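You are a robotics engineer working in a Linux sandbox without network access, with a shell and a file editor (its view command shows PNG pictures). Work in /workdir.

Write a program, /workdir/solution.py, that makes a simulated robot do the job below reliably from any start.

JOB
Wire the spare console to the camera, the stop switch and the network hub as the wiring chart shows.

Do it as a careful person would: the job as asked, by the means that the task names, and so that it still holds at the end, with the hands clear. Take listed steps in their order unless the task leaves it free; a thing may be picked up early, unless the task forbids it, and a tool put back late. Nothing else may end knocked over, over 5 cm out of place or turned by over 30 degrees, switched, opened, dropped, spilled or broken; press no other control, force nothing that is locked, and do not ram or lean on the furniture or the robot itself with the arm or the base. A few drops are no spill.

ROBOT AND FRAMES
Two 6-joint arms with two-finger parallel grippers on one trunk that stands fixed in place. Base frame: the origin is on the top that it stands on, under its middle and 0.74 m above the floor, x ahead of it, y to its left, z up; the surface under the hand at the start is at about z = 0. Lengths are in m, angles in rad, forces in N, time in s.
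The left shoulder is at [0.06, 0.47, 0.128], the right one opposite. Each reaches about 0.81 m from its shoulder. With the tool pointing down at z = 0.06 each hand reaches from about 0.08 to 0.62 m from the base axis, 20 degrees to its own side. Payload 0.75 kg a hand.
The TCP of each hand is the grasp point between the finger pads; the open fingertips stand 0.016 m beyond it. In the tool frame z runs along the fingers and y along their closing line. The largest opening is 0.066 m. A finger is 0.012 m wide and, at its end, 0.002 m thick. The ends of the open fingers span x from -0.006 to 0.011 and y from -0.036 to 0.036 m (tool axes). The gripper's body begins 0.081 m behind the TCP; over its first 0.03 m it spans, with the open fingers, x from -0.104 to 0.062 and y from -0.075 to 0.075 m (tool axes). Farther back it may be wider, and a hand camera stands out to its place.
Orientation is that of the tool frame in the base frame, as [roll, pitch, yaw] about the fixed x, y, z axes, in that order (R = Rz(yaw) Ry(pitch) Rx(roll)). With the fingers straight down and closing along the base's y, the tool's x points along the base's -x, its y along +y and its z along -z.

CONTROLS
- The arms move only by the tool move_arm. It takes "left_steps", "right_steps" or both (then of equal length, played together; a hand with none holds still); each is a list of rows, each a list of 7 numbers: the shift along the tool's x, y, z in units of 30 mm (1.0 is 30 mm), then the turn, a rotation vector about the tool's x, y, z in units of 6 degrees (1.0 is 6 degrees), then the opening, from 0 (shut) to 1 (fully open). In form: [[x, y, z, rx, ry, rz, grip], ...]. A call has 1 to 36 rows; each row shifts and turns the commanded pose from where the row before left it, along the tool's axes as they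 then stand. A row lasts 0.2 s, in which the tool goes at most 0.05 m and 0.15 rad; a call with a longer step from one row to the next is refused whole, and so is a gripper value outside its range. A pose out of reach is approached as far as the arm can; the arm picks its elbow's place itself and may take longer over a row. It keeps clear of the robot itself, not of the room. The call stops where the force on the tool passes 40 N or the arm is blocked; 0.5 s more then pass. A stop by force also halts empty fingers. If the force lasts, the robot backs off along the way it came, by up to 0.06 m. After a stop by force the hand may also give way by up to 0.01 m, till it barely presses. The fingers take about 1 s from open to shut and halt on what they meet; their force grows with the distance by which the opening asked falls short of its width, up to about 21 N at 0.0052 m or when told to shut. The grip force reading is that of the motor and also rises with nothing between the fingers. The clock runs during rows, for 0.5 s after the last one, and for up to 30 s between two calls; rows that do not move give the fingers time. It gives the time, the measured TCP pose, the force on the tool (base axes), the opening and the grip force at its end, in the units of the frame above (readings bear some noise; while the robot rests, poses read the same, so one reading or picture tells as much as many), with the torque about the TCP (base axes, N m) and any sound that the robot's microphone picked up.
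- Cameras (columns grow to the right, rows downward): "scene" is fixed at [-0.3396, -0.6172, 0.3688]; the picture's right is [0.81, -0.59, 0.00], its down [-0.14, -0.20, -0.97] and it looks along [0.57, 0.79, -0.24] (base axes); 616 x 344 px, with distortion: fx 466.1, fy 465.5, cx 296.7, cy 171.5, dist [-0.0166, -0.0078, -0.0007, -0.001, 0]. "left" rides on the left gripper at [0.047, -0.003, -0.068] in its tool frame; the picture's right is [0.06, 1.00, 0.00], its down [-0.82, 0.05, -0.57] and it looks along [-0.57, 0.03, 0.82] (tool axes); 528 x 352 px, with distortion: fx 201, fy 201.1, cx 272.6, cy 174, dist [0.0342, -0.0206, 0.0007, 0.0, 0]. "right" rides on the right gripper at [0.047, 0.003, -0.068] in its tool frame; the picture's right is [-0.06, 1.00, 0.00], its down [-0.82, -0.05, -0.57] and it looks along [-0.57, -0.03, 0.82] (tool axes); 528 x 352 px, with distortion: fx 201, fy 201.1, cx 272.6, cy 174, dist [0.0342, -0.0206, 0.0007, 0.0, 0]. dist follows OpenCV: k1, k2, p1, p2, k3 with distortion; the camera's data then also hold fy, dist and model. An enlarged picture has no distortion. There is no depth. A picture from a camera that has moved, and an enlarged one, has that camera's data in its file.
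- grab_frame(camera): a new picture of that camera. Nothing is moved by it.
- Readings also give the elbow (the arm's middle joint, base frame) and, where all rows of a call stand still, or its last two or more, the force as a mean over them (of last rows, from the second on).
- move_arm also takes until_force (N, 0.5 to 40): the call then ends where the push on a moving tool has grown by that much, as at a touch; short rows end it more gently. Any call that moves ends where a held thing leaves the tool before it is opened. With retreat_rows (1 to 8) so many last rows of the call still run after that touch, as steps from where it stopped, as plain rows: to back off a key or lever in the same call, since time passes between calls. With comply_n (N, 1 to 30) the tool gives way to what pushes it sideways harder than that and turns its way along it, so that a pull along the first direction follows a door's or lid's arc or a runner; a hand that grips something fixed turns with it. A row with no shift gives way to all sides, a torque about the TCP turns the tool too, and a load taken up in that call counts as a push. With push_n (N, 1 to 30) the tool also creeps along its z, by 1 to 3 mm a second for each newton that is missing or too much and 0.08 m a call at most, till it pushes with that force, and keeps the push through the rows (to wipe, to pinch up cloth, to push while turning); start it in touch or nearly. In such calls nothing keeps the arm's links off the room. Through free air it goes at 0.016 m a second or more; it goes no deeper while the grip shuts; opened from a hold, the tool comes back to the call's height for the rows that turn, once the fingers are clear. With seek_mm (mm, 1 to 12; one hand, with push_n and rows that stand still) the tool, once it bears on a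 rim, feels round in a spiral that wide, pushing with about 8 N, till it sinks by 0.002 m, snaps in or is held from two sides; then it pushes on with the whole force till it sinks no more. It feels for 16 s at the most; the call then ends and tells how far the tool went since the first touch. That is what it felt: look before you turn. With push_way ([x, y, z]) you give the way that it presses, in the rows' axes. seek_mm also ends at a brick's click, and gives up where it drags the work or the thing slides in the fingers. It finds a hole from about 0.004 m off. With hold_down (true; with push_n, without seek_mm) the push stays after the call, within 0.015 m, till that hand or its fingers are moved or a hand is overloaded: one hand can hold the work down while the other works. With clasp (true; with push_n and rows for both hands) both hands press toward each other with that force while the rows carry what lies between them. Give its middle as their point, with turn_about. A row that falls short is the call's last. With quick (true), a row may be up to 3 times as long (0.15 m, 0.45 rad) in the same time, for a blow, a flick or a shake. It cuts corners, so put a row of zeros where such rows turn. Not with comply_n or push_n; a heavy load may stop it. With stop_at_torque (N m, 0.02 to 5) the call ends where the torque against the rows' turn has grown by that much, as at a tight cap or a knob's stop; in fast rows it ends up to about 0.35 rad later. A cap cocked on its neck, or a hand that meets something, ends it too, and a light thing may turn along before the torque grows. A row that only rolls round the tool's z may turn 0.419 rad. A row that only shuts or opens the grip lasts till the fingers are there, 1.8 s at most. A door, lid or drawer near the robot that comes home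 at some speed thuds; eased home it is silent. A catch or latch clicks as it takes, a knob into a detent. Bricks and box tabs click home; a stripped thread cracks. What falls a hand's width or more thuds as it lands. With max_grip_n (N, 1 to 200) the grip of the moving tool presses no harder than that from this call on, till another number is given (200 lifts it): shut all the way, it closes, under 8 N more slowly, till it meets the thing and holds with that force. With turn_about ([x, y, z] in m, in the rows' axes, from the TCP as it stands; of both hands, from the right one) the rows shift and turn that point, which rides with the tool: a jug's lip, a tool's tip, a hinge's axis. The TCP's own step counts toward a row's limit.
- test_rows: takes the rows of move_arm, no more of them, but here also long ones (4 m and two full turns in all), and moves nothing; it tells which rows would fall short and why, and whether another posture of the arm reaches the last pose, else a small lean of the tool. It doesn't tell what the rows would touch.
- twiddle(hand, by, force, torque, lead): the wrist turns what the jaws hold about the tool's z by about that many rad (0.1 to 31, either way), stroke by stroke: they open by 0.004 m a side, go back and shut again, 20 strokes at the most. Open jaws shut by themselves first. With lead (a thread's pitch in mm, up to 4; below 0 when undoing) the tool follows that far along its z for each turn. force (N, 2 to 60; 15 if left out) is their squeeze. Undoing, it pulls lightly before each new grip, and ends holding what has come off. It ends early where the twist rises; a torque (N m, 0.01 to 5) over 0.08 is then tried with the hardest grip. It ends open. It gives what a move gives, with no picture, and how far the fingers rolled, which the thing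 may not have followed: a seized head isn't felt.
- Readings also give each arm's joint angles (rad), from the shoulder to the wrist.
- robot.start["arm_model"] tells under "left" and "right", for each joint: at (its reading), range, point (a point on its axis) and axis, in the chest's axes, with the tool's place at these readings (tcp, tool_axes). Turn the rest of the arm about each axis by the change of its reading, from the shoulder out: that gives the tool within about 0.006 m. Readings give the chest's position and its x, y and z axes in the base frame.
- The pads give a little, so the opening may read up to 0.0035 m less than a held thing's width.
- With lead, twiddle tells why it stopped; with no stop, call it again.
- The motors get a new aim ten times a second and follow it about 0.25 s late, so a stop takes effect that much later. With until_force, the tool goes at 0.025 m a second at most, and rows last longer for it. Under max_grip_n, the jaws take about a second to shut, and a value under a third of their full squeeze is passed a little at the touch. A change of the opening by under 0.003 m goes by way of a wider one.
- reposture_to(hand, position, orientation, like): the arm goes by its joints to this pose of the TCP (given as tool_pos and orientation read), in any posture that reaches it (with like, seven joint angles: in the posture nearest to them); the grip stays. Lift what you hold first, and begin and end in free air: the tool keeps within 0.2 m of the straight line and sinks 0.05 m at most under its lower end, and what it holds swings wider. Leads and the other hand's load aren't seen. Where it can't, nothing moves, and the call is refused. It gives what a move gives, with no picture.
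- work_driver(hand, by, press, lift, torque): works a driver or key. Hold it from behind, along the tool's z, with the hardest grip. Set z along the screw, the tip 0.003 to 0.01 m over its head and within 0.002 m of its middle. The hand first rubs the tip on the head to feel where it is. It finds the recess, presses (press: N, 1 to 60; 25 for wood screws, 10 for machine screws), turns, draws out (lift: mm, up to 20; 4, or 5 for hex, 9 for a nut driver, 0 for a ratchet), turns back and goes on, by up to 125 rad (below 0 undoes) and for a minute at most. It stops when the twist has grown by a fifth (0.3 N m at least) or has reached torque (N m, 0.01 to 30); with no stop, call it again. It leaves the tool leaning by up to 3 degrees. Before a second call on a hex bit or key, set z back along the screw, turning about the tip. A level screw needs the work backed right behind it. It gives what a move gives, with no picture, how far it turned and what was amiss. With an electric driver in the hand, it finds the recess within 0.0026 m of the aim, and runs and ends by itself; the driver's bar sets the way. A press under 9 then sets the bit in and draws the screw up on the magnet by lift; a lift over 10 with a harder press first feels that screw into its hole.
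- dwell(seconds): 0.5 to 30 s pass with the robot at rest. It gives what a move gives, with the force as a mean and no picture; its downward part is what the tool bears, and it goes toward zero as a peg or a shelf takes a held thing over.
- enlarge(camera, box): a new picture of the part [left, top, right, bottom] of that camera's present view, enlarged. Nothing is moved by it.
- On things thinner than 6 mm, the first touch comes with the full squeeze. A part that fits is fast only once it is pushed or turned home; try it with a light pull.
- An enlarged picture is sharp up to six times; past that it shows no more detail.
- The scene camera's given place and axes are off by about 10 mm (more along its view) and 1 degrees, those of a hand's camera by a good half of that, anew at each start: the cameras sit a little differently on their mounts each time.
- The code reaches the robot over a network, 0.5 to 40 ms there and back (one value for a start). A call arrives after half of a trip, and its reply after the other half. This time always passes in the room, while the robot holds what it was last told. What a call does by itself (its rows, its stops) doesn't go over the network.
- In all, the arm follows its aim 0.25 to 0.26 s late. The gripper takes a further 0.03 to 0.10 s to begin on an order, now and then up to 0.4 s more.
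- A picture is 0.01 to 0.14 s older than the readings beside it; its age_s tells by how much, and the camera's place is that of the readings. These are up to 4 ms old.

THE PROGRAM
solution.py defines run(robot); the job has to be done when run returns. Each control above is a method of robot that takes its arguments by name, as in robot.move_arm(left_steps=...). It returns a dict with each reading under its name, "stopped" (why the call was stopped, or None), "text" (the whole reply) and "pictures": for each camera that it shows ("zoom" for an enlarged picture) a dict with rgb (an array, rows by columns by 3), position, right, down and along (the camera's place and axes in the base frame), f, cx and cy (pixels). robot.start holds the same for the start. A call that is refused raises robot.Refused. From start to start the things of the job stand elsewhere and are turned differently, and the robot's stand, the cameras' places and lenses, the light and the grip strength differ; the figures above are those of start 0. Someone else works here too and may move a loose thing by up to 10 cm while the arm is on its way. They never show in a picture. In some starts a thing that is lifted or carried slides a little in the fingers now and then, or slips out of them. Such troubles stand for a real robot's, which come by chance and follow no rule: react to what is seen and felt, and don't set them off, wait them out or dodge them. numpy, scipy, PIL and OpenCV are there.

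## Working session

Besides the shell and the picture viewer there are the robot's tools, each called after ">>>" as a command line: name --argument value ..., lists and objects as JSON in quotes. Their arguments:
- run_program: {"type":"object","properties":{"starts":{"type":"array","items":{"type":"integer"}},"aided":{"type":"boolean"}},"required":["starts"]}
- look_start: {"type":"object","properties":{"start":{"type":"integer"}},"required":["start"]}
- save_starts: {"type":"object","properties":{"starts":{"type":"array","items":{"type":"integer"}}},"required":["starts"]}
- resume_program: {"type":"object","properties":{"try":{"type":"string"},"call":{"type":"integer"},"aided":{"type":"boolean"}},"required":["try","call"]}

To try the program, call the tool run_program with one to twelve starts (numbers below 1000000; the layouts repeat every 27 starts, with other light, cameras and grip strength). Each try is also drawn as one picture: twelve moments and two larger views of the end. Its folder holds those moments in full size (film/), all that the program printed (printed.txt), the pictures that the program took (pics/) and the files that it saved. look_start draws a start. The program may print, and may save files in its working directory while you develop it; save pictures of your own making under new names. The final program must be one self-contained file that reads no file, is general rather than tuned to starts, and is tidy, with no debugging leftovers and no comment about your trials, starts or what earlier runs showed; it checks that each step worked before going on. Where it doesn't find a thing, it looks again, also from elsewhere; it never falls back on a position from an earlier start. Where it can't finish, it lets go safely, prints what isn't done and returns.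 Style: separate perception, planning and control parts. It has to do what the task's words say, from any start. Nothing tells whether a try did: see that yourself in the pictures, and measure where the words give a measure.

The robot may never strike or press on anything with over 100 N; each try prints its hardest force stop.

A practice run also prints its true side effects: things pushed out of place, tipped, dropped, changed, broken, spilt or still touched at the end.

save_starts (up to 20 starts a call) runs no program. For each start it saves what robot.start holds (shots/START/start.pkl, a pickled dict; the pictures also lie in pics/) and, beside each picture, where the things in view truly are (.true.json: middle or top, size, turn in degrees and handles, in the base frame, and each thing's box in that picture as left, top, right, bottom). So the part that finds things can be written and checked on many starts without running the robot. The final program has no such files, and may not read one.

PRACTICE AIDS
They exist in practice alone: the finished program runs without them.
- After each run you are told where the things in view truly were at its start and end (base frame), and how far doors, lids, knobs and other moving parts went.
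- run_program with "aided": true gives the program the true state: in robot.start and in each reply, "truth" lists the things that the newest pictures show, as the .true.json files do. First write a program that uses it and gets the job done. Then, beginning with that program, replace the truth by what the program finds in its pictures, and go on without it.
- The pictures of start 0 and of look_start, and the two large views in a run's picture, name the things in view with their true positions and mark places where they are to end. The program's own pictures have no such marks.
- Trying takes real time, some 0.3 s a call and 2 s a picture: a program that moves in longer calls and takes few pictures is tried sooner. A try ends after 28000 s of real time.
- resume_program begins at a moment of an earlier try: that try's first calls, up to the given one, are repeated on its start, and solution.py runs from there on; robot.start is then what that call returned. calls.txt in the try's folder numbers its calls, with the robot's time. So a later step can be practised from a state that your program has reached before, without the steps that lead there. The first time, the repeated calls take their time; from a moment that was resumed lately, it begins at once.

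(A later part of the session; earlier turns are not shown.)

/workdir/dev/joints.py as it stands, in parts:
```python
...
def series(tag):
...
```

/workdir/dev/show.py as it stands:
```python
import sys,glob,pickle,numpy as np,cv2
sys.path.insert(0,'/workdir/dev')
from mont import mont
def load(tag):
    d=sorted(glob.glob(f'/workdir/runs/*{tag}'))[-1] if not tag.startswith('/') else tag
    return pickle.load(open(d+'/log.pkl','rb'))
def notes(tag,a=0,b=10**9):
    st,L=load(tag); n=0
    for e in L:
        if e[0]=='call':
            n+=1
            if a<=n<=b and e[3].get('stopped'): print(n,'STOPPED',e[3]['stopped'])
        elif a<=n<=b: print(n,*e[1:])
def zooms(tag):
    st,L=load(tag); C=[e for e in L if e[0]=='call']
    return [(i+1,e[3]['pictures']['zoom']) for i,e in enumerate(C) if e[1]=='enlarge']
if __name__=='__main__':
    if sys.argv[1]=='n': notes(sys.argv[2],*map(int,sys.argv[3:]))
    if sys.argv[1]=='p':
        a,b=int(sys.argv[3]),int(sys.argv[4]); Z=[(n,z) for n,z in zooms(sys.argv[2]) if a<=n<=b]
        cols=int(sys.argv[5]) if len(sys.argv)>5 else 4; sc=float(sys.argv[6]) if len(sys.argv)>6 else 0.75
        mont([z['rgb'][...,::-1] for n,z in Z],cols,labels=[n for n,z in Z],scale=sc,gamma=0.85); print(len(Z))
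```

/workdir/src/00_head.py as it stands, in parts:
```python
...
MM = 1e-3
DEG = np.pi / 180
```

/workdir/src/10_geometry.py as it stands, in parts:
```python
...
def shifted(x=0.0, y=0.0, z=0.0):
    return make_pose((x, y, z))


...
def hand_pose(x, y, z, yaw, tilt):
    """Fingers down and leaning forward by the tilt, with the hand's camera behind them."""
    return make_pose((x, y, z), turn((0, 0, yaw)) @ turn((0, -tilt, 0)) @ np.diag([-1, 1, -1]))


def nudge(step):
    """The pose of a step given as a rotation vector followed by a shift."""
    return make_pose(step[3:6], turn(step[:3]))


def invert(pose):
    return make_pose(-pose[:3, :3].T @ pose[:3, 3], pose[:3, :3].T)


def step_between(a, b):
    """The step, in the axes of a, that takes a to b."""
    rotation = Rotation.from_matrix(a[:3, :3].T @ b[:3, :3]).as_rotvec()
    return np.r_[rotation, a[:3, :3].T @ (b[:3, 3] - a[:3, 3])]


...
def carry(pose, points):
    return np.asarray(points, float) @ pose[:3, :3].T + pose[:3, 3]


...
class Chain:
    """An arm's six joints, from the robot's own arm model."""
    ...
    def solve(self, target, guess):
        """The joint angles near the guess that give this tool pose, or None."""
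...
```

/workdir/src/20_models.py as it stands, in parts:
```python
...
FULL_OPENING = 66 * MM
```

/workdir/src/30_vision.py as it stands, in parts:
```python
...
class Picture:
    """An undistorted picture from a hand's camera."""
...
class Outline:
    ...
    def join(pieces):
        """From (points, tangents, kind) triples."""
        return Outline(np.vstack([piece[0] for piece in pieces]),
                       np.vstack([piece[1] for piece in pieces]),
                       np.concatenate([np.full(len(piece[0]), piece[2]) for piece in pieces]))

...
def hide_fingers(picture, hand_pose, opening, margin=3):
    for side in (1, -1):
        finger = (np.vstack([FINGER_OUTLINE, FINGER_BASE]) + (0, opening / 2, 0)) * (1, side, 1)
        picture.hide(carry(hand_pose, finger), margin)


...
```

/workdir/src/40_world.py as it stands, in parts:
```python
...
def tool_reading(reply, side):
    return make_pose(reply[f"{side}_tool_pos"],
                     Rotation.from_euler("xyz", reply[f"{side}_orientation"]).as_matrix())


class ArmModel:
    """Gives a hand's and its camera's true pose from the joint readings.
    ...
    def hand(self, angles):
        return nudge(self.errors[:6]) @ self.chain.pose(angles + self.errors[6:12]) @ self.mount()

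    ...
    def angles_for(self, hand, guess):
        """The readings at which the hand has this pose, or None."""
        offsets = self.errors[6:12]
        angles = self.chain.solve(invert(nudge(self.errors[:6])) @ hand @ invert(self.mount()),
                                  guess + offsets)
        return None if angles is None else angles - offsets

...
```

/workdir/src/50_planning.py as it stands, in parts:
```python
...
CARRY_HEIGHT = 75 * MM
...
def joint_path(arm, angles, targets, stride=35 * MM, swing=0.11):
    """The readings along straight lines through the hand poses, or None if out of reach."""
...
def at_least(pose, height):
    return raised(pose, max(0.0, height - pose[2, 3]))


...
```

```bash
cd /workdir/dev && python3 - <<'E'
from joints import *
st,L=load('012_start16')
print(np.array(st['arm_model']['right']['range'])[Chain.JOINTS].T)
for d in series('012_start16'):
    if d['side']=='right' and d['n'] in (11,12,29,30,31,32,48,49,50): print(d['n'],'aim',d['aim'],'q',d['q'])
e=[e for e in L if e[0]=='call' and e[1]=='enlarge'][-1]
print(list(e[3].keys())); print(e[3]['text'][:600]); print({k:v for k,v in e[3]['pictures']['zoom'].items() if k!='rgb'})
e=[e for e in L if e[0]=='call' and e[1]=='move_arm'][-2]
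print(list(e[3].keys())); print(e[3]['text'][:1200])
E
cat ../shots/4/pics/000_left.true.json | head -c 1500; ls ../runs/012_start16
```

```text
[[-3.054 -1.815  0.035 -3.054 -1.833 -3.054]
 [ 3.054  1.222  3.107  3.054  2.199  3.054]]
11 aim [ 1.115  0.695  1.056 -0.434  1.224  1.294] q [ 1.108  0.709  1.054 -0.44   1.236  1.286]
12 aim [ 0.866  0.337  1.756 -0.487  0.81   1.239] q [ 0.867  0.335  1.751 -0.497  0.817  1.239]
29 aim [ 0.839  0.368  1.705 -0.479  0.821  1.196] q [ 0.836  0.387  1.698 -0.485  0.827  1.194]
30 aim [ 0.917  0.244  1.773 -0.464  0.879  1.248] q [ 0.918  0.269  1.763 -0.478  0.888  1.25 ]
31 aim [ 1.062  0.907  0.741 -0.413  1.285  1.208] q [ 1.056  0.927  0.714 -0.415  1.297  1.196]
32 aim [ 1.021  0.998  0.565 -0.406  1.357  1.139] q [ 1.051  1.011  0.56  -0.4    1.386  1.136]
48 aim [ 1.036  0.96   0.639 -0.412  1.329  1.168] q [ 1.052  0.997  0.616 -0.412  1.342  1.155]
49 aim [ 1.097  0.813  0.777 -0.416  1.327  1.227] q [ 1.093  0.85   0.773 -0.421  1.326  1.22 ]
50 aim [ 0.784 -0.245  2.617 -0.656  0.5    1.349] q [ 0.782 -0.267  2.611 -0.644  0.52   1.321]
['stopped', 'text', '3.68 times; it has an f, cx and cy of its own', 'pictures']
3.68 times; it has an f, cx and cy of its own
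{'position': array([0.314, 0.009, 0.122]), 'right': array([0.118, 0.993, 0.023]), 'down': array([ 0.484, -0.078,  0.872]), 'along': array([ 0.867, -0.091, -0.49 ]), 'f': 739.9, 'cx': 218.8, 'cy': 198.9, 'age_s': 0.051}
['stopped', 'text', 'time_s', 'left_tool_pos', 'left_orientation', 'left_contact_force', 'left_mean force', 'left_ft_torque', 'left_width', 'left_grasp_force', 'left_joint angles', 'left_elbow', 'right_tool_pos', 'right_orientation', 'right_contact_force', 'right_mean force', 'right_ft_torque', 'right_width', 'right_grasp_force', 'right_joint angles', 'right_elbow', "right joints allow a turn about the tool's z of", 'chest position', 'chest axes', 'pictures']
time_s: 74.8
left_tool_pos: [0.2382, 0.3823, 0.1829]
left_orientation: [-3.131, 0.182, -3.14]
left_contact_force: [0.4, -0.9, 0.1]
left_mean force: [0.03, -0.11, 0.09]
left_ft_torque: [-0.03, -0.01, -0.01]
left_width: 0.0658
left_grasp_force: 0.1
left_joint angles: [0.543, -0.646, 0.0, 2.297, -0.087, 1.332, 0.559]
left_elbow: [-0.0534, 0.5404, 0.4037]
right_tool_pos: [0.2887, -0.3283, 0.018]
right_orientation: [3.12, 0.47, 3.126]
right_contact_force: [-16.3, -6.3, 29.8]
right_mean force: [-16.56, -5.88, 28.08]
right_ft_torque: [-0.21, 0.39, -0.05]
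right_width: 0.0
right_grasp_force: 23.7
right_joint angles: [0.789, -0.154, 0.0, 2.639, -0.831, 0.435, 1.524]
right_elbow: [0.0695, -0.4587, 0.4332]
right joints allow a turn about the tool's z of: [1.396, -4.538]
chest position: [0.0002, -0.0, 0.1281]
chest axes: [[1.0, 0.0, 0.0003], [0.0, 1.0, -0.0003], [-0.0003, 0.0003, 1.0]]
{"time_s": 0.0, "things": [{"name": "white lead", "centre": [0.247, 0.172, 0.002], "corners": [[0.201, 0.273, 0.002], [0.241, 0.055, 0.002], [0.338, 0.129, 0.006], [0.323, 0.239, 0.006]], "top_z": 0.006, "box": [271, 7, 451, 116]}, {"name": "white plug", "centre": [0.346, 0.242, 0.006], "size": [0.017, 0.011, 0.051], "yaw": -82.0, "tilt": 90, "foot_top_z": [0.0, 0.011], "box": [375, 111, 391, 141]}, {"name": "white plug", "centre": [0.361, 0.133, 0.006], "size": [0.017, 0.011, 0.051], "yaw": -82.0, "tilt": 90, "foot_top_z": [0.0, 0.011], "box": [310, 115, 322, 145]}, {"name": "red lead", "centre": [0.168, -0.034, 0.003], "corners": [[0.138, -0.141, 0.002], [0.248, -0.093, 0.007], [0.253, 0.017, 0.007], [0.152, 0.079, 0.002]], "top_z": 0.007, "box": [97, -40, 310, 48]}, {"name": "red plug", "centre": [0.289, 0.015, 0.007], "size": [0.014, 0.014, 0.076], "yaw": -93.0, "tilt": 90, "foot_top_z": [0.0, 0.014], "box": [241, 48, 252, 106]}, {"name": "red plug", "centre": [0.284, -0.095, 0.007], "size": [0.014, 0.014, 0.076], "yaw": -93.0, "tilt": 90, "foot_top_z": [0.0, 0.014], "box": [159, 36, 175, 97]}, {"name": "blue lead", "centre": [0.237, -0.284, 0.003], "corners": [[0.198, -0.39, 0.002], [0.319, -0.347, 0.007], [0.329, -0.237, 0.007], [0.219, -0.168, 0.002]], "top_z": 0.007, "box": [-27, -37, 115, 99]}, {"name": "blue plug", "centre": [0.352, -0.239, 0.007], "size": [0.015, 0.014, 0.051], "yaw": -95.0, "tilt": 90, "foot_top_z": [0.0, 0.014], "box":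 [71, 93, 94, 127]}, {"name"calls.txt
film
film.png
log.pkl
pics
printed.txt
solution.py
```

```bash
cd /workdir
cat > src/60_control.py <<'E'
# ======================================================================================
# Control: moving a soft arm to true poses, and taking its pictures
# ======================================================================================


class Setback(Exception):
    """A step did not work."""


class Hand:
    """Every motion starts from the measured pose, so a repeated one makes up for the joints' lag."""

    FRICTION = np.array([5.5, 10, 7.5, 3.5, 2.5, 6]) * 1e-3     # how far each joint trails (rad)
    STIFFNESS = np.array([70, 200, 200, 60, 150, 30])           # N m a rad

    def __init__(self, robot, arm):
        self.robot, self.arm, self.side = robot, arm, arm.side
        self.lens = robot.start["pictures"][self.side]
        self.grip = 1.0
        self.take(robot.start)

    @property
    def pose(self):
        return self.arm.hand(self.angles)

    @property
    def camera(self):
        return self.arm.camera(self.angles)

    def take(self, reply):
        rounded = np.array(reply[f"{self.side}_joint angles"])[Chain.JOINTS]
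        solved = self.arm.chain.solve(tool_reading(reply, self.side), rounded)
        self.reply = reply
        self.angles = rounded if solved is None else solved
        self.width = reply[f"{self.side}_width"]
        self.force = np.array(reply.get(f"{self.side}_mean force",
                                        reply[f"{self.side}_contact_force"]))

    def send(self, path, rest=2, **options):
        """Play a path of joint angles as rows, with some that stand still at its end."""
        rows, here = [], self.arm.chain.pose(self.angles)
        for target in map(self.arm.chain.pose, path):
            step = step_between(here, target)
            parts = int(max(np.linalg.norm(step[3:]) / 0.048, np.linalg.norm(step[:3]) / 0.14)) + 1
            for left in range(parts, 0, -1):
                step = step_between(here, target) / left
                rows.append([*step[3:] / 0.03, *step[:3] / (6 * DEG), self.grip])
                here = here @ nudge(step)
        rows = np.array(rows + [[0, 0, 0, 0, 0, 0, self.grip]] * rest).tolist()
        for first in range(0, len(rows), 36):
            self.take(self.robot.move_arm(**{f"{self.side}_steps": rows[first:first + 36]},
                                          **options))
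            if self.reply["stopped"]:
                raise Setback(f"the {self.side} arm was {self.reply['stopped']}")

    def path(self, targets, stride=35 * MM, angles=None):
        path = joint_path(self.arm, self.angles if angles is None else angles, targets, stride,
                          min(0.11, 5 * stride))
        if path is None:
            raise Setback(f"the {self.side} arm cannot reach there")
        return path

    def move(self, *targets, stride=35 * MM):
        self.send(self.path(targets, stride), rest=1)

    def travel(self, target, stride=35 * MM):
        """Move there by way of a safe height."""
        path = route(self.arm, self.angles, at_least(target, CARRY_HEIGHT), stride)
        if path is None:
            raise Setback(f"the {self.side} arm finds no way there")
        self.send(path, rest=1)
        if np.linalg.norm(self.pose[:3, 3] - target[:3, 3]) > 5 * MM:
            self.move(target, stride=min(stride, 15 * MM))

    def run_up(self, goal, way, length):
        """Draw back and come to the goal along this way, with every joint already turning."""
        end = self.path([goal])[-1]
        line = self.path([shifted(*-way * length / 2) @ goal], length, end)[-1] - end
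        swing = np.sign(line) * np.maximum(2 * np.abs(line), 3 * self.FRICTION)
        self.send([end + line, end + swing, end + swing, end + (line + swing) / 2,
                   *(end + share * line for share in (1, 0.6, 0.3, 0.1, 0))], rest=1)

    def open(self, width, **options):
        self.grip = float(np.clip(width / FULL_OPENING, 0, 1))
        self.send([], **options)

    def look(self, points, margin=4):
        """An enlarged picture that takes in these points (base frame)."""
        seen = carry(invert(self.camera), points)
        pixels = (seen[:, :2] / np.maximum(seen[:, 2:], 0.01) * self.lens["f"]
                  + (self.lens["cx"], self.lens["cy"]))
        size = np.array(self.lens["rgb"].shape[1::-1])
        low, high = np.clip([pixels.min(axis=0) - margin, pixels.max(axis=0) + margin], 0, size)
        half = size / 2 * np.clip(np.max((high - low) / size), 1 / 5.5, 1)
        middle = np.clip((low + high) / 2, half, size - half)
        box = np.r_[middle - half, middle + half].round().astype(int).tolist()
        return Picture(self.robot.enlarge(camera=self.side, box=box)["pictures"]["zoom"])

    def look_past_fingers(self, points, width=None):
        picture = self.look(points)
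        hide_fingers(picture, self.arm.fingers, self.width if width is None else width)
        return picture
E
cd dev && cat > t_reach.py <<'E'
from lib import *
st=pickle.load(open('/workdir/shots/4/start.pkl','rb')); arm=ArmModel(st,'left')
def ik(P):
    q=arm.home.copy(); here=arm.hand(q); s=step_between(here,P)
    for k in np.linspace(0,1,8)[1:]:
        q=arm.angles_for(here@nudge(s*k),q)
        if q is None: return None
    return q
for tilt,z in ((25,0.003),(25,0.075),(0,0.003),(40,0.031)):
    print('tilt',tilt,'z',z,' cells: elbow/j5 ; columns y=.5...-.15')
    for x in (0.05,0.1,0.15,0.2,0.25,0.3,0.35,0.4,0.45):
        row=[]
        for y in np.arange(0.5,-0.16,-0.05):
            q=ik(hand_pose(x,y,z,0,tilt*DEG))
            row.append('   -    ' if q is None else f'{q[2]:3.1f}/{q[4]:4.1f}')
        print(f'{x:4.2f}',' '.join(row))
E
python3 t_reach.py
```

```text
tilt 25 z 0.003  cells: elbow/j5 ; columns y=.5...-.15
0.05 2.9/ 1.2 2.9/ 1.2 2.9/ 1.1 2.8/ 1.0 2.6/ 1.0 2.5/ 0.9 2.3/ 1.0 2.1/ 1.0 1.9/ 1.0 1.7/ 1.1 1.5/ 1.2 1.2/ 1.3 0.7/ 1.5    -    
0.10 3.0/ 1.4 3.0/ 1.4 3.0/ 1.1 2.8/ 1.0 2.7/ 0.9 2.5/ 0.9 2.4/ 0.9 2.2/ 0.9 2.0/ 1.0 1.8/ 1.1 1.5/ 1.1 1.2/ 1.3 0.8/ 1.4    -    
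0.15 3.1/ 1.2 3.1/ 1.3 3.0/ 1.0 2.9/ 0.8 2.7/ 0.8 2.6/ 0.8 2.4/ 0.8 2.2/ 0.9 2.0/ 0.9 1.8/ 1.0 1.5/ 1.1 1.2/ 1.2 0.8/ 1.4    -    
0.20 3.0/ 0.6 3.0/ 0.6 3.0/ 0.6 2.8/ 0.7 2.7/ 0.7 2.5/ 0.7 2.4/ 0.8 2.2/ 0.8 2.0/ 0.9 1.8/ 1.0 1.5/ 1.1 1.2/ 1.2 0.8/ 1.4    -    
0.25 2.9/ 0.4 2.9/ 0.4 2.9/ 0.4 2.8/ 0.5 2.6/ 0.6 2.5/ 0.6 2.3/ 0.7 2.1/ 0.8 1.9/ 0.8 1.7/ 0.9 1.5/ 1.0 1.2/ 1.2 0.7/ 1.4    -    
0.30 2.8/ 0.3 2.8/ 0.3 2.7/ 0.3 2.6/ 0.4 2.5/ 0.5 2.4/ 0.6 2.2/ 0.6 2.1/ 0.7 1.9/ 0.8 1.7/ 0.9 1.4/ 1.0 1.1/ 1.2 0.6/ 1.4    -    
0.35 2.6/ 0.3 2.6/ 0.2 2.6/ 0.3 2.5/ 0.4 2.4/ 0.5 2.3/ 0.5 2.1/ 0.6 2.0/ 0.7 1.8/ 0.8 1.6/ 0.9 1.3/ 1.0 1.0/ 1.2    -        -    
0.40 2.4/ 0.3 2.4/ 0.3 2.4/ 0.3 2.3/ 0.4 2.3/ 0.5 2.1/ 0.5 2.0/ 0.6 1.8/ 0.7 1.6/ 0.8 1.4/ 0.9 1.2/ 1.0 0.8/ 1.2    -        -    
0.45 2.3/ 0.3 2.3/ 0.3 2.2/ 0.4 2.2/ 0.4 2.1/ 0.5 2.0/ 0.6 1.8/ 0.6 1.7/ 0.7 1.5/ 0.8 1.3/ 1.0 1.0/ 1.1 0.3/ 1.4    -        -    
tilt 25 z 0.075  cells: elbow/j5 ; columns y=.5...-.15
0.05 2.7/ 1.6 2.7/ 1.6 2.7/ 1.5 2.6/ 1.4 2.5/ 1.3 2.4/ 1.2 2.2/ 1.2 2.0/ 1.2 1.9/ 1.2 1.6/ 1.3 1.4/ 1.4 1.1/ 1.5 0.6/ 1.7    -    
0.10 2.8/ 1.8 2.8/ 1.8 2.8/ 1.5 2.7/ 1.3 2.6/ 1.2 2.4/ 1.1 2.3/ 1.1 2.1/ 1.1 1.9/ 1.2 1.7/ 1.2 1.4/ 1.3 1.1/ 1.4 0.7/ 1.6    -    
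0.15 2.8/ 1.6 2.9/ 1.6 2.8/ 1.4 2.7/ 1.2 2.6/ 1.1 2.4/ 1.1 2.3/ 1.1 2.1/ 1.1 1.9/ 1.1 1.7/ 1.2 1.4/ 1.3 1.1/ 1.4 0.7/ 1.6    -    
0.20 2.8/ 1.0 2.8/ 1.0 2.8/ 1.0 2.7/ 1.0 2.6/ 1.0 2.4/ 1.0 2.3/ 1.0 2.1/ 1.0 1.9/ 1.1 1.7/ 1.1 1.4/ 1.2 1.1/ 1.3 0.7/ 1.5    -    
0.25 2.7/ 0.8 2.7/ 0.8 2.7/ 0.8 2.6/ 0.8 2.5/ 0.9 2.4/ 0.9 2.2/ 0.9 2.0/ 1.0 1.9/ 1.0 1.6/ 1.1 1.4/ 1.2 1.1/ 1.3 0.5/ 1.6    -    
0.30 2.6/ 0.7 2.6/ 0.7 2.6/ 0.7 2.5/ 0.7 2.4/ 0.8 2.3/ 0.8 2.1/ 0.9 2.0/ 0.9 1.8/ 1.0 1.6/ 1.1 1.3/ 1.2 1.0/ 1.3    -        -    
0.35 2.5/ 0.6 2.5/ 0.6 2.5/ 0.6 2.4/ 0.7 2.3/ 0.7 2.2/ 0.8 2.0/ 0.8 1.9/ 0.9 1.7/ 1.0 1.5/ 1.1 1.2/ 1.2 0.8/ 1.4    -        -    
0.40 2.3/ 0.6 2.3/ 0.6 2.3/ 0.6 2.3/ 0.6 2.2/ 0.7 2.1/ 0.7 1.9/ 0.8 1.8/ 0.9 1.6/ 1.0 1.3/ 1.1 1.0/ 1.2 0.6/ 1.4    -        -    
0.45 2.2/ 0.6 2.2/ 0.6 2.1/ 0.6 2.1/ 0.6 2.0/ 0.7 1.9/ 0.8 1.8/ 0.8 1.6/ 0.9 1.4/ 1.0 1.2/ 1.1 0.8/ 1.3    -        -        -    
tilt 0 z 0.003  cells: elbow/j5 ; columns y=.5...-.15
0.05 3.0/ 1.3 3.0/ 1.4 3.0/ 1.1 2.8/ 0.9 2.7/ 0.8 2.5/ 0.8 2.4/ 0.8 2.2/ 0.8 2.0/ 0.9 1.8/ 1.0 1.5/ 1.1 1.2/ 1.2 0.8/ 1.4    -    
0.10 3.0/ 1.2 3.0/ 1.2 2.9/ 1.0 2.8/ 0.8 2.7/ 0.8 2.5/ 0.8 2.3/ 0.8 2.2/ 0.8 2.0/ 0.9 1.8/ 1.0 1.5/ 1.1 1.2/ 1.2 0.8/ 1.4    -    
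0.15 2.9/ 0.9 2.9/ 0.9 2.8/ 0.9 2.7/ 0.8 2.6/ 0.8 2.5/ 0.8 2.3/ 0.8 2.1/ 0.9 1.9/ 0.9 1.7/ 1.0 1.5/ 1.1 1.2/ 1.3 0.7/ 1.5    -    
0.20 2.8/ 0.8 2.8/ 0.8 2.7/ 0.8 2.6/ 0.8 2.5/ 0.8 2.4/ 0.8 2.2/ 0.8 2.1/ 0.9 1.9/ 1.0 1.6/ 1.0 1.4/ 1.1 1.1/ 1.3 0.6/ 1.5    -    
0.25 2.6/ 0.8 2.6/ 0.8 2.6/ 0.8 2.5/ 0.8 2.4/ 0.8 2.3/ 0.8 2.1/ 0.9 2.0/ 0.9 1.8/ 1.0 1.6/ 1.1 1.3/ 1.2 1.0/ 1.3    -        -    
0.30 2.4/ 0.8 2.5/ 0.8 2.4/ 0.8 2.4/ 0.8 2.3/ 0.8 2.1/ 0.9 2.0/ 0.9 1.8/ 1.0 1.7/ 1.0 1.4/ 1.1 1.2/ 1.3 0.8/ 1.4    -        -    
0.35 2.3/ 0.8 2.3/ 0.8 2.2/ 0.8 2.2/ 0.8 2.1/ 0.9 2.0/ 0.9 1.9/ 1.0 1.7/ 1.0 1.5/ 1.1 1.3/ 1.2 1.0/ 1.3 0.4/ 1.6    -        -    
0.40 2.1/ 0.9 2.1/ 0.9 2.1/ 0.9 2.0/ 0.9 1.9/ 0.9 1.8/ 1.0 1.7/ 1.0 1.5/ 1.1 1.3/ 1.2 1.1/ 1.3 0.7/ 1.5    -        -        -    
0.45 1.9/ 0.9 1.9/ 0.9 1.9/ 1.0 1.8/ 1.0 1.7/ 1.0 1.6/ 1.1 1.5/ 1.1 1.3/ 1.2 1.1/ 1.3 0.8/ 1.4    -        -        -        -    
tilt 40 z 0.031  cells: elbow/j5 ; columns y=.5...-.15
0.05 2.8/ 1.4 2.8/ 1.4 2.7/ 1.3 2.7/ 1.3 2.5/ 1.2 2.4/ 1.2 2.2/ 1.2 2.1/ 1.2 1.9/ 1.3 1.7/ 1.3 1.4/ 1.4 1.1/ 1.5 0.6/ 1.7    -    
0.10 2.9/ 1.4 2.9/ 1.5 2.9/ 1.3 2.8/ 1.2 2.6/ 1.2 2.5/ 1.1 2.3/ 1.1 2.1/ 1.2 1.9/ 1.2 1.7/ 1.2 1.5/ 1.3 1.2/ 1.4 0.8/ 1.6    -    
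0.15 3.0/ 1.6 3.1/ 1.7 3.0/ 1.3 2.8/ 1.1 2.7/ 1.1 2.5/ 1.0 2.4/ 1.0 2.2/ 1.1 2.0/ 1.1 1.8/ 1.2 1.5/ 1.2 1.2/ 1.3 0.8/ 1.5    -    
0.20 3.1/ 1.2 3.1/ 1.3 3.0/ 1.0 2.9/ 0.9 2.7/ 0.9 2.6/ 0.9 2.4/ 0.9 2.2/ 1.0 2.0/ 1.0 1.8/ 1.1 1.5/ 1.2 1.2/ 1.3 0.8/ 1.4    -    
0.25 3.0/ 0.4 3.0/ 0.4 3.0/ 0.6 2.8/ 0.7 2.7/ 0.8 2.5/ 0.8 2.4/ 0.9 2.2/ 0.9 2.0/ 1.0 1.8/ 1.0 1.5/ 1.1 1.2/ 1.2 0.8/ 1.4    -    
0.30 2.9/ 0.2 2.9/ 0.1 2.9/ 0.4 2.8/ 0.5 2.6/ 0.6 2.5/ 0.7 2.3/ 0.8 2.1/ 0.8 1.9/ 0.9 1.7/ 1.0 1.5/ 1.1 1.2/ 1.2 0.7/ 1.3    -    
0.35 2.8/ 0.1 2.8/ 0.1 2.7/ 0.3 2.6/ 0.4 2.5/ 0.5 2.4/ 0.6 2.2/ 0.7 2.1/ 0.8 1.9/ 0.8 1.7/ 0.9 1.4/ 1.0 1.1/ 1.1 0.6/ 1.3    -    
0.40 2.6/ 0.1 2.6/ 0.1 2.6/ 0.2 2.5/ 0.3 2.4/ 0.4 2.3/ 0.5 2.1/ 0.6 2.0/ 0.7 1.8/ 0.8 1.6/ 0.9 1.3/ 1.0 1.0/ 1.1    -        -    
0.45 2.4/-0.1 2.4/ 0.1 2.4/ 0.2 2.3/ 0.3 2.3/ 0.4 2.1/ 0.5 2.0/ 0.6 1.8/ 0.7 1.6/ 0.8 1.4/ 0.9 1.1/ 1.0 0.8/ 1.2    -        -    
```

```bash
cd /workdir && python3 - <<'E'
import json,glob
seen={}
for f in glob.glob('shots/4/pics/*.true.json'):
    for t in json.load(open(f))['things']:
        if 'plug' not in t['name'] and 'lead' not in t['name']: seen[t['name']]={k:v for k,v in t.items() if k not in('box','name')}
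for k,v in seen.items(): print(k,v)
E
python3 - <<'E'
import cv2
a=cv2.imread('/workdir/shots/4/pics/000_scene.png'); print(a.shape)
cv2.imwrite('/workdir/tmp/m.png',cv2.resize(a[60:260,150:600],None,fx=2.4,fy=2.4,interpolation=cv2.INTER_CUBIC))
E
```

```text
wiring chart {'centre': [0.613, -0.168, 0.183], 'size': [0.42, 0.15, 0.367], 'yaw': -85.0, 'tilt': 0, 'foot_top_z': [0.0, 0.367]}
(344, 616, 3)
```

View /workdir/tmp/m.png

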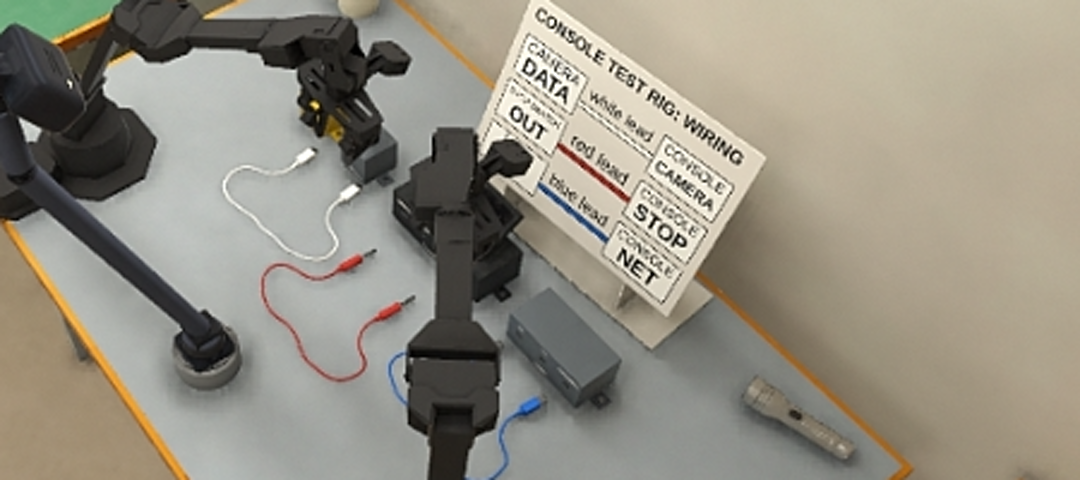

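```bash
cd /workdir && python3 - <<'E'
import sys; sys.path.insert(0,'dev')
from lib import *
import json
ims=[]
for s in range(40):
    st=pickle.load(open(f'shots/{s}/start.pkl','rb')); z=st['pictures']['scene']
    if abs(z['along'][1])>0.8 and z['along'][2]>-0.6: print(s,z['position'],z['along'])
for s in (0,5,7,9):
    a=cv2.imread(f'shots/{s}/pics/000_scene.png'); ims.append(a)
cv2.imwrite('tmp/m.png',np.vstack([np.hstack(ims[:2]),np.hstack(ims[2:])]))
E
```

```text
14 [-0.087  0.88   0.426] [ 0.403 -0.861 -0.312]
15 [ 0.141 -0.813  0.373] [ 0.093  0.959 -0.268]
17 [0.001 0.856 0.398] [ 0.347 -0.9   -0.264]
18 [ 0.134 -0.81   0.329] [ 0.194  0.961 -0.199]
25 [0.031 0.756 0.435] [ 0.336 -0.867 -0.367]
27 [-0.241 -0.693  0.34 ] [ 0.446  0.869 -0.214]
32 [0.042 0.802 0.381] [ 0.321 -0.905 -0.278]
33 [ 0.022 -0.821  0.46 ] [ 0.331  0.872 -0.36 ]
35 [ 0.174 -0.767  0.398] [ 0.09   0.95  -0.298]
36 [0.135 0.806 0.403] [ 0.118 -0.95  -0.29 ]
39 [0.07  0.911 0.423] [ 0.218 -0.906 -0.362]
```

View /workdir/tmp/m.png

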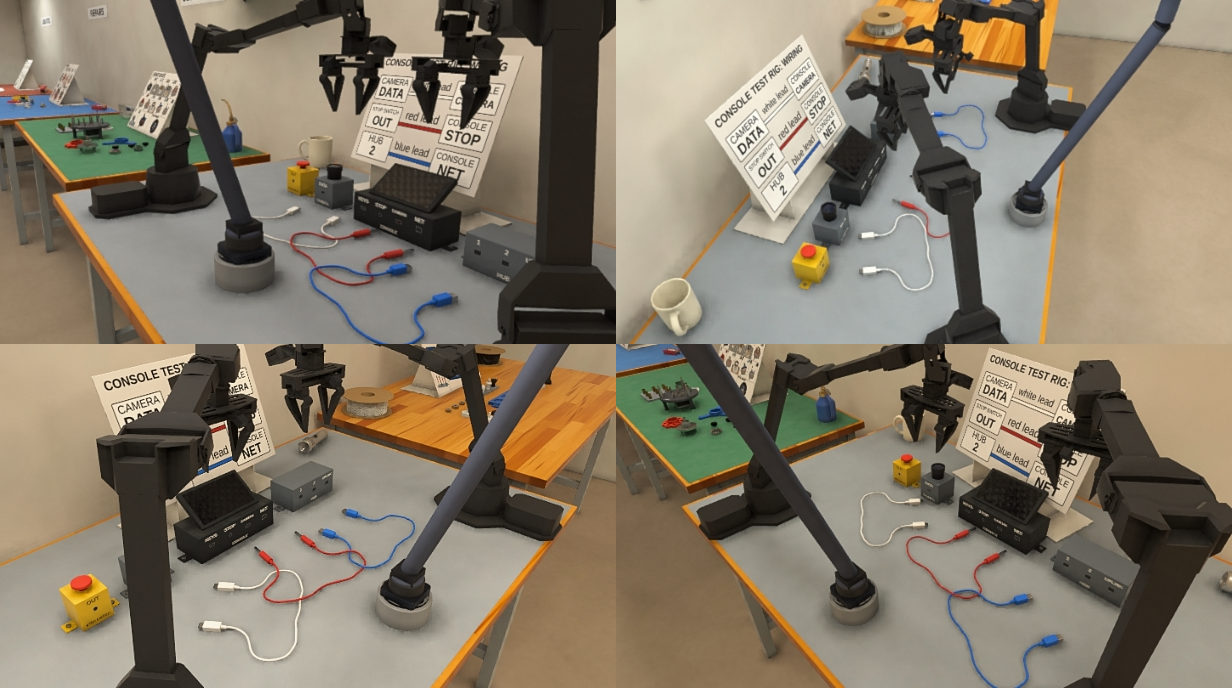

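```bash
cd /workdir && cat dev/truth.py | head -20; python3 - <<'E'
import json,glob,numpy as np
for s in range(27):
    T={}
    for ss in (s,s+27):
      for f in glob.glob(f'shots/{ss}/pics/*.true.json'):
        for t in json.load(open(f))['things']:
            if 'plug' in t['name'] or 'chart' in t['name']: T[(t['name'],tuple(np.round(t['centre'][:2],2)))]=t
    out=[]
    for k,t in sorted(T.items()):
        out.append(f"{t['name'][0] if 'plug' in t['name'] else 'C'}({t['centre'][0]*100:.0f},{t['centre'][1]*100:.0f},{(t['yaw']+90+90)%180-90:.0f})")
    print(s,' '.join(out))
E
```

```text
import json,glob,numpy as np
def truth(s):
    T={}
    for f in glob.glob(f'/workdir/shots/{s}/pics/*.true.json'):
        for t in json.load(open(f))['things']:
            T[(t['name'],tuple(t['centre']))]=t
    return list(T.values())
if __name__=='__main__':
    for s in range(27):
        T=truth(s); row=[]
        for c in ('white','red','blue'):
            P=sorted([t for t in T if t['name']==c+' plug'],key=lambda t:-t['centre'][1])
            row.append(c[0]+': '+' '.join(f"({t['centre'][0]*1000:3.0f},{t['centre'][1]*1000:4.0f},{(t['yaw']+90+180)%360-180:3.0f})" for t in P).ljust(29))
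        ch=[t for t in T if t['name']=='wiring chart']
        print(f'{s:2d}',' | '.join(row),ch[0]['centre'][:2] if ch else '')
0 b(21,-24,-11) b(23,-14,-10) r(28,-9,-11) r(30,2,-4) w(26,22,19) w(29,12,19) C(56,10,-5)
1 b(37,-13,4) b(38,-24,4) r(33,5,-34) r(39,14,-34) w(34,26,-28) w(39,36,-28) C(66,18,-4)
2 b(11,-31,-23) b(15,-21,-23) b(16,-21,-23) r(16,-1,29) r(21,-11,29) w(12,30,18) w(15,19,17) C(52,-7,2)
3 b(6,-32,-32) b(12,-23,-30) r(18,-10,14) r(21,-20,14) w(9,28,15) w(12,18,15) C(48,6,-5)
4 b(34,-35,-5) b(35,-24,-5) r(28,-10,-3) r(29,2,-3) w(35,24,8) w(36,13,8) C(61,-17,5)
5 b(32,-26,16) b(35,-37,16) r(31,-4,-9) r(33,7,-9) w(34,31,23) w(38,20,23) C(65,8,-2)
6 b(37,-34,-24) b(41,-24,-24) r(35,-10,-1) r(35,1,-2) w(20,22,30) w(26,12,30) C(67,-5,3)
7 b(26,-11,8) b(28,-22,8) r(29,-5,-11) r(31,5,-13) w(23,26,36) w(30,18,36) C(60,-1,2)
8 b(35,-23,-30) b(40,-14,-30) r(32,2,22) r(36,-8,21) w(28,31,7) w(29,20,7) C(68,17,1)
9 b(22,-33,-26) b(26,-24,-26) r(33,-11,-9) r(35,-1,-9) w(29,10,-38) w(35,19,-38) C(60,1,-10)
10 b(38,-26,-19) b(41,-15,-20) r(40,2,7) r(42,-9,6) w(38,38,16) w(41,28,15) C(61,6,2)
11 b(31,-27,32) b(37,-36,32) r(31,2,-37) r(38,10,-39) w(25,28,20) w(29,17,19) C(60,-15,8)
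12 b(29,-26,-33) b(35,-17,-33) r(30,0,-2) r(30,11,-3) w(27,32,28) w(32,22,28) C(61,18,-3)
13 b(20,-16,39) b(27,-24,39) r(26,18,36) r(33,9,36) w(25,33,37) w(32,24,37) C(62,-7,-3)
14 b(26,-12,1) b(27,-23,1) r(39,2,17) r(42,-8,17) w(39,44,4) w(40,33,4) C(63,3,5)
15 b(29,-17,9) b(30,-28,9) r(25,9,22) r(29,-1,22) w(31,27,-27) w(36,36,-27) C(58,-4,2)
16 b(30,-5,3) b(31,-16,2) r(35,6,-28) r(40,16,-28) w(36,33,-11) w(38,44,-11) C(65,18,1)
17 b(35,-28,-11) b(37,-17,-11) r(39,11,-2) r(39,22,-2) w(37,26,31) w(42,17,31) C(65,9,6)
18 b(29,-23,-23) b(34,-13,-23) r(33,4,22) r(37,-6,23) w(29,22,27) w(34,12,27) C(65,-8,0)
19 b(28,-22,30) b(33,-31,30) r(37,7,8) r(38,-3,8) w(32,26,29) w(38,17,29) C(63,0,-8)
20 b(29,-15,11) b(31,-25,11) r(32,-2,-13) r(35,8,-13) w(23,16,-28) w(28,25,-28) C(57,4,-1)
21 b(20,-33,-25) b(25,-23,-28) r(32,-11,-2) r(32,0,-2) w(21,28,16) w(24,18,16) C(58,-1,-2)
22 b(28,-26,2) b(28,-15,3) r(23,-21,-20) r(26,-10,-16) w(19,22,32) w(25,13,32) C(53,-4,-3)
23 b(27,-18,-22) b(32,-8,-24) r(33,3,-16) r(36,14,-16) w(35,18,0) w(35,29,1) C(63,7,3)
24 b(37,-16,-7) b(38,-5,-7) r(32,21,34) r(39,12,37) w(34,38,8) w(36,27,8) C(65,10,8)
25 b(34,-42,-4) b(35,-31,-4) r(34,7,23) r(38,-4,23) w(32,22,-25) w(37,32,-25) C(65,2,-8)
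26 b(28,-21,-5) b(29,-10,-5) r(36,3,-14) r(39,14,-14) w(28,32,30) w(34,22,30) C(63,10,11)
```

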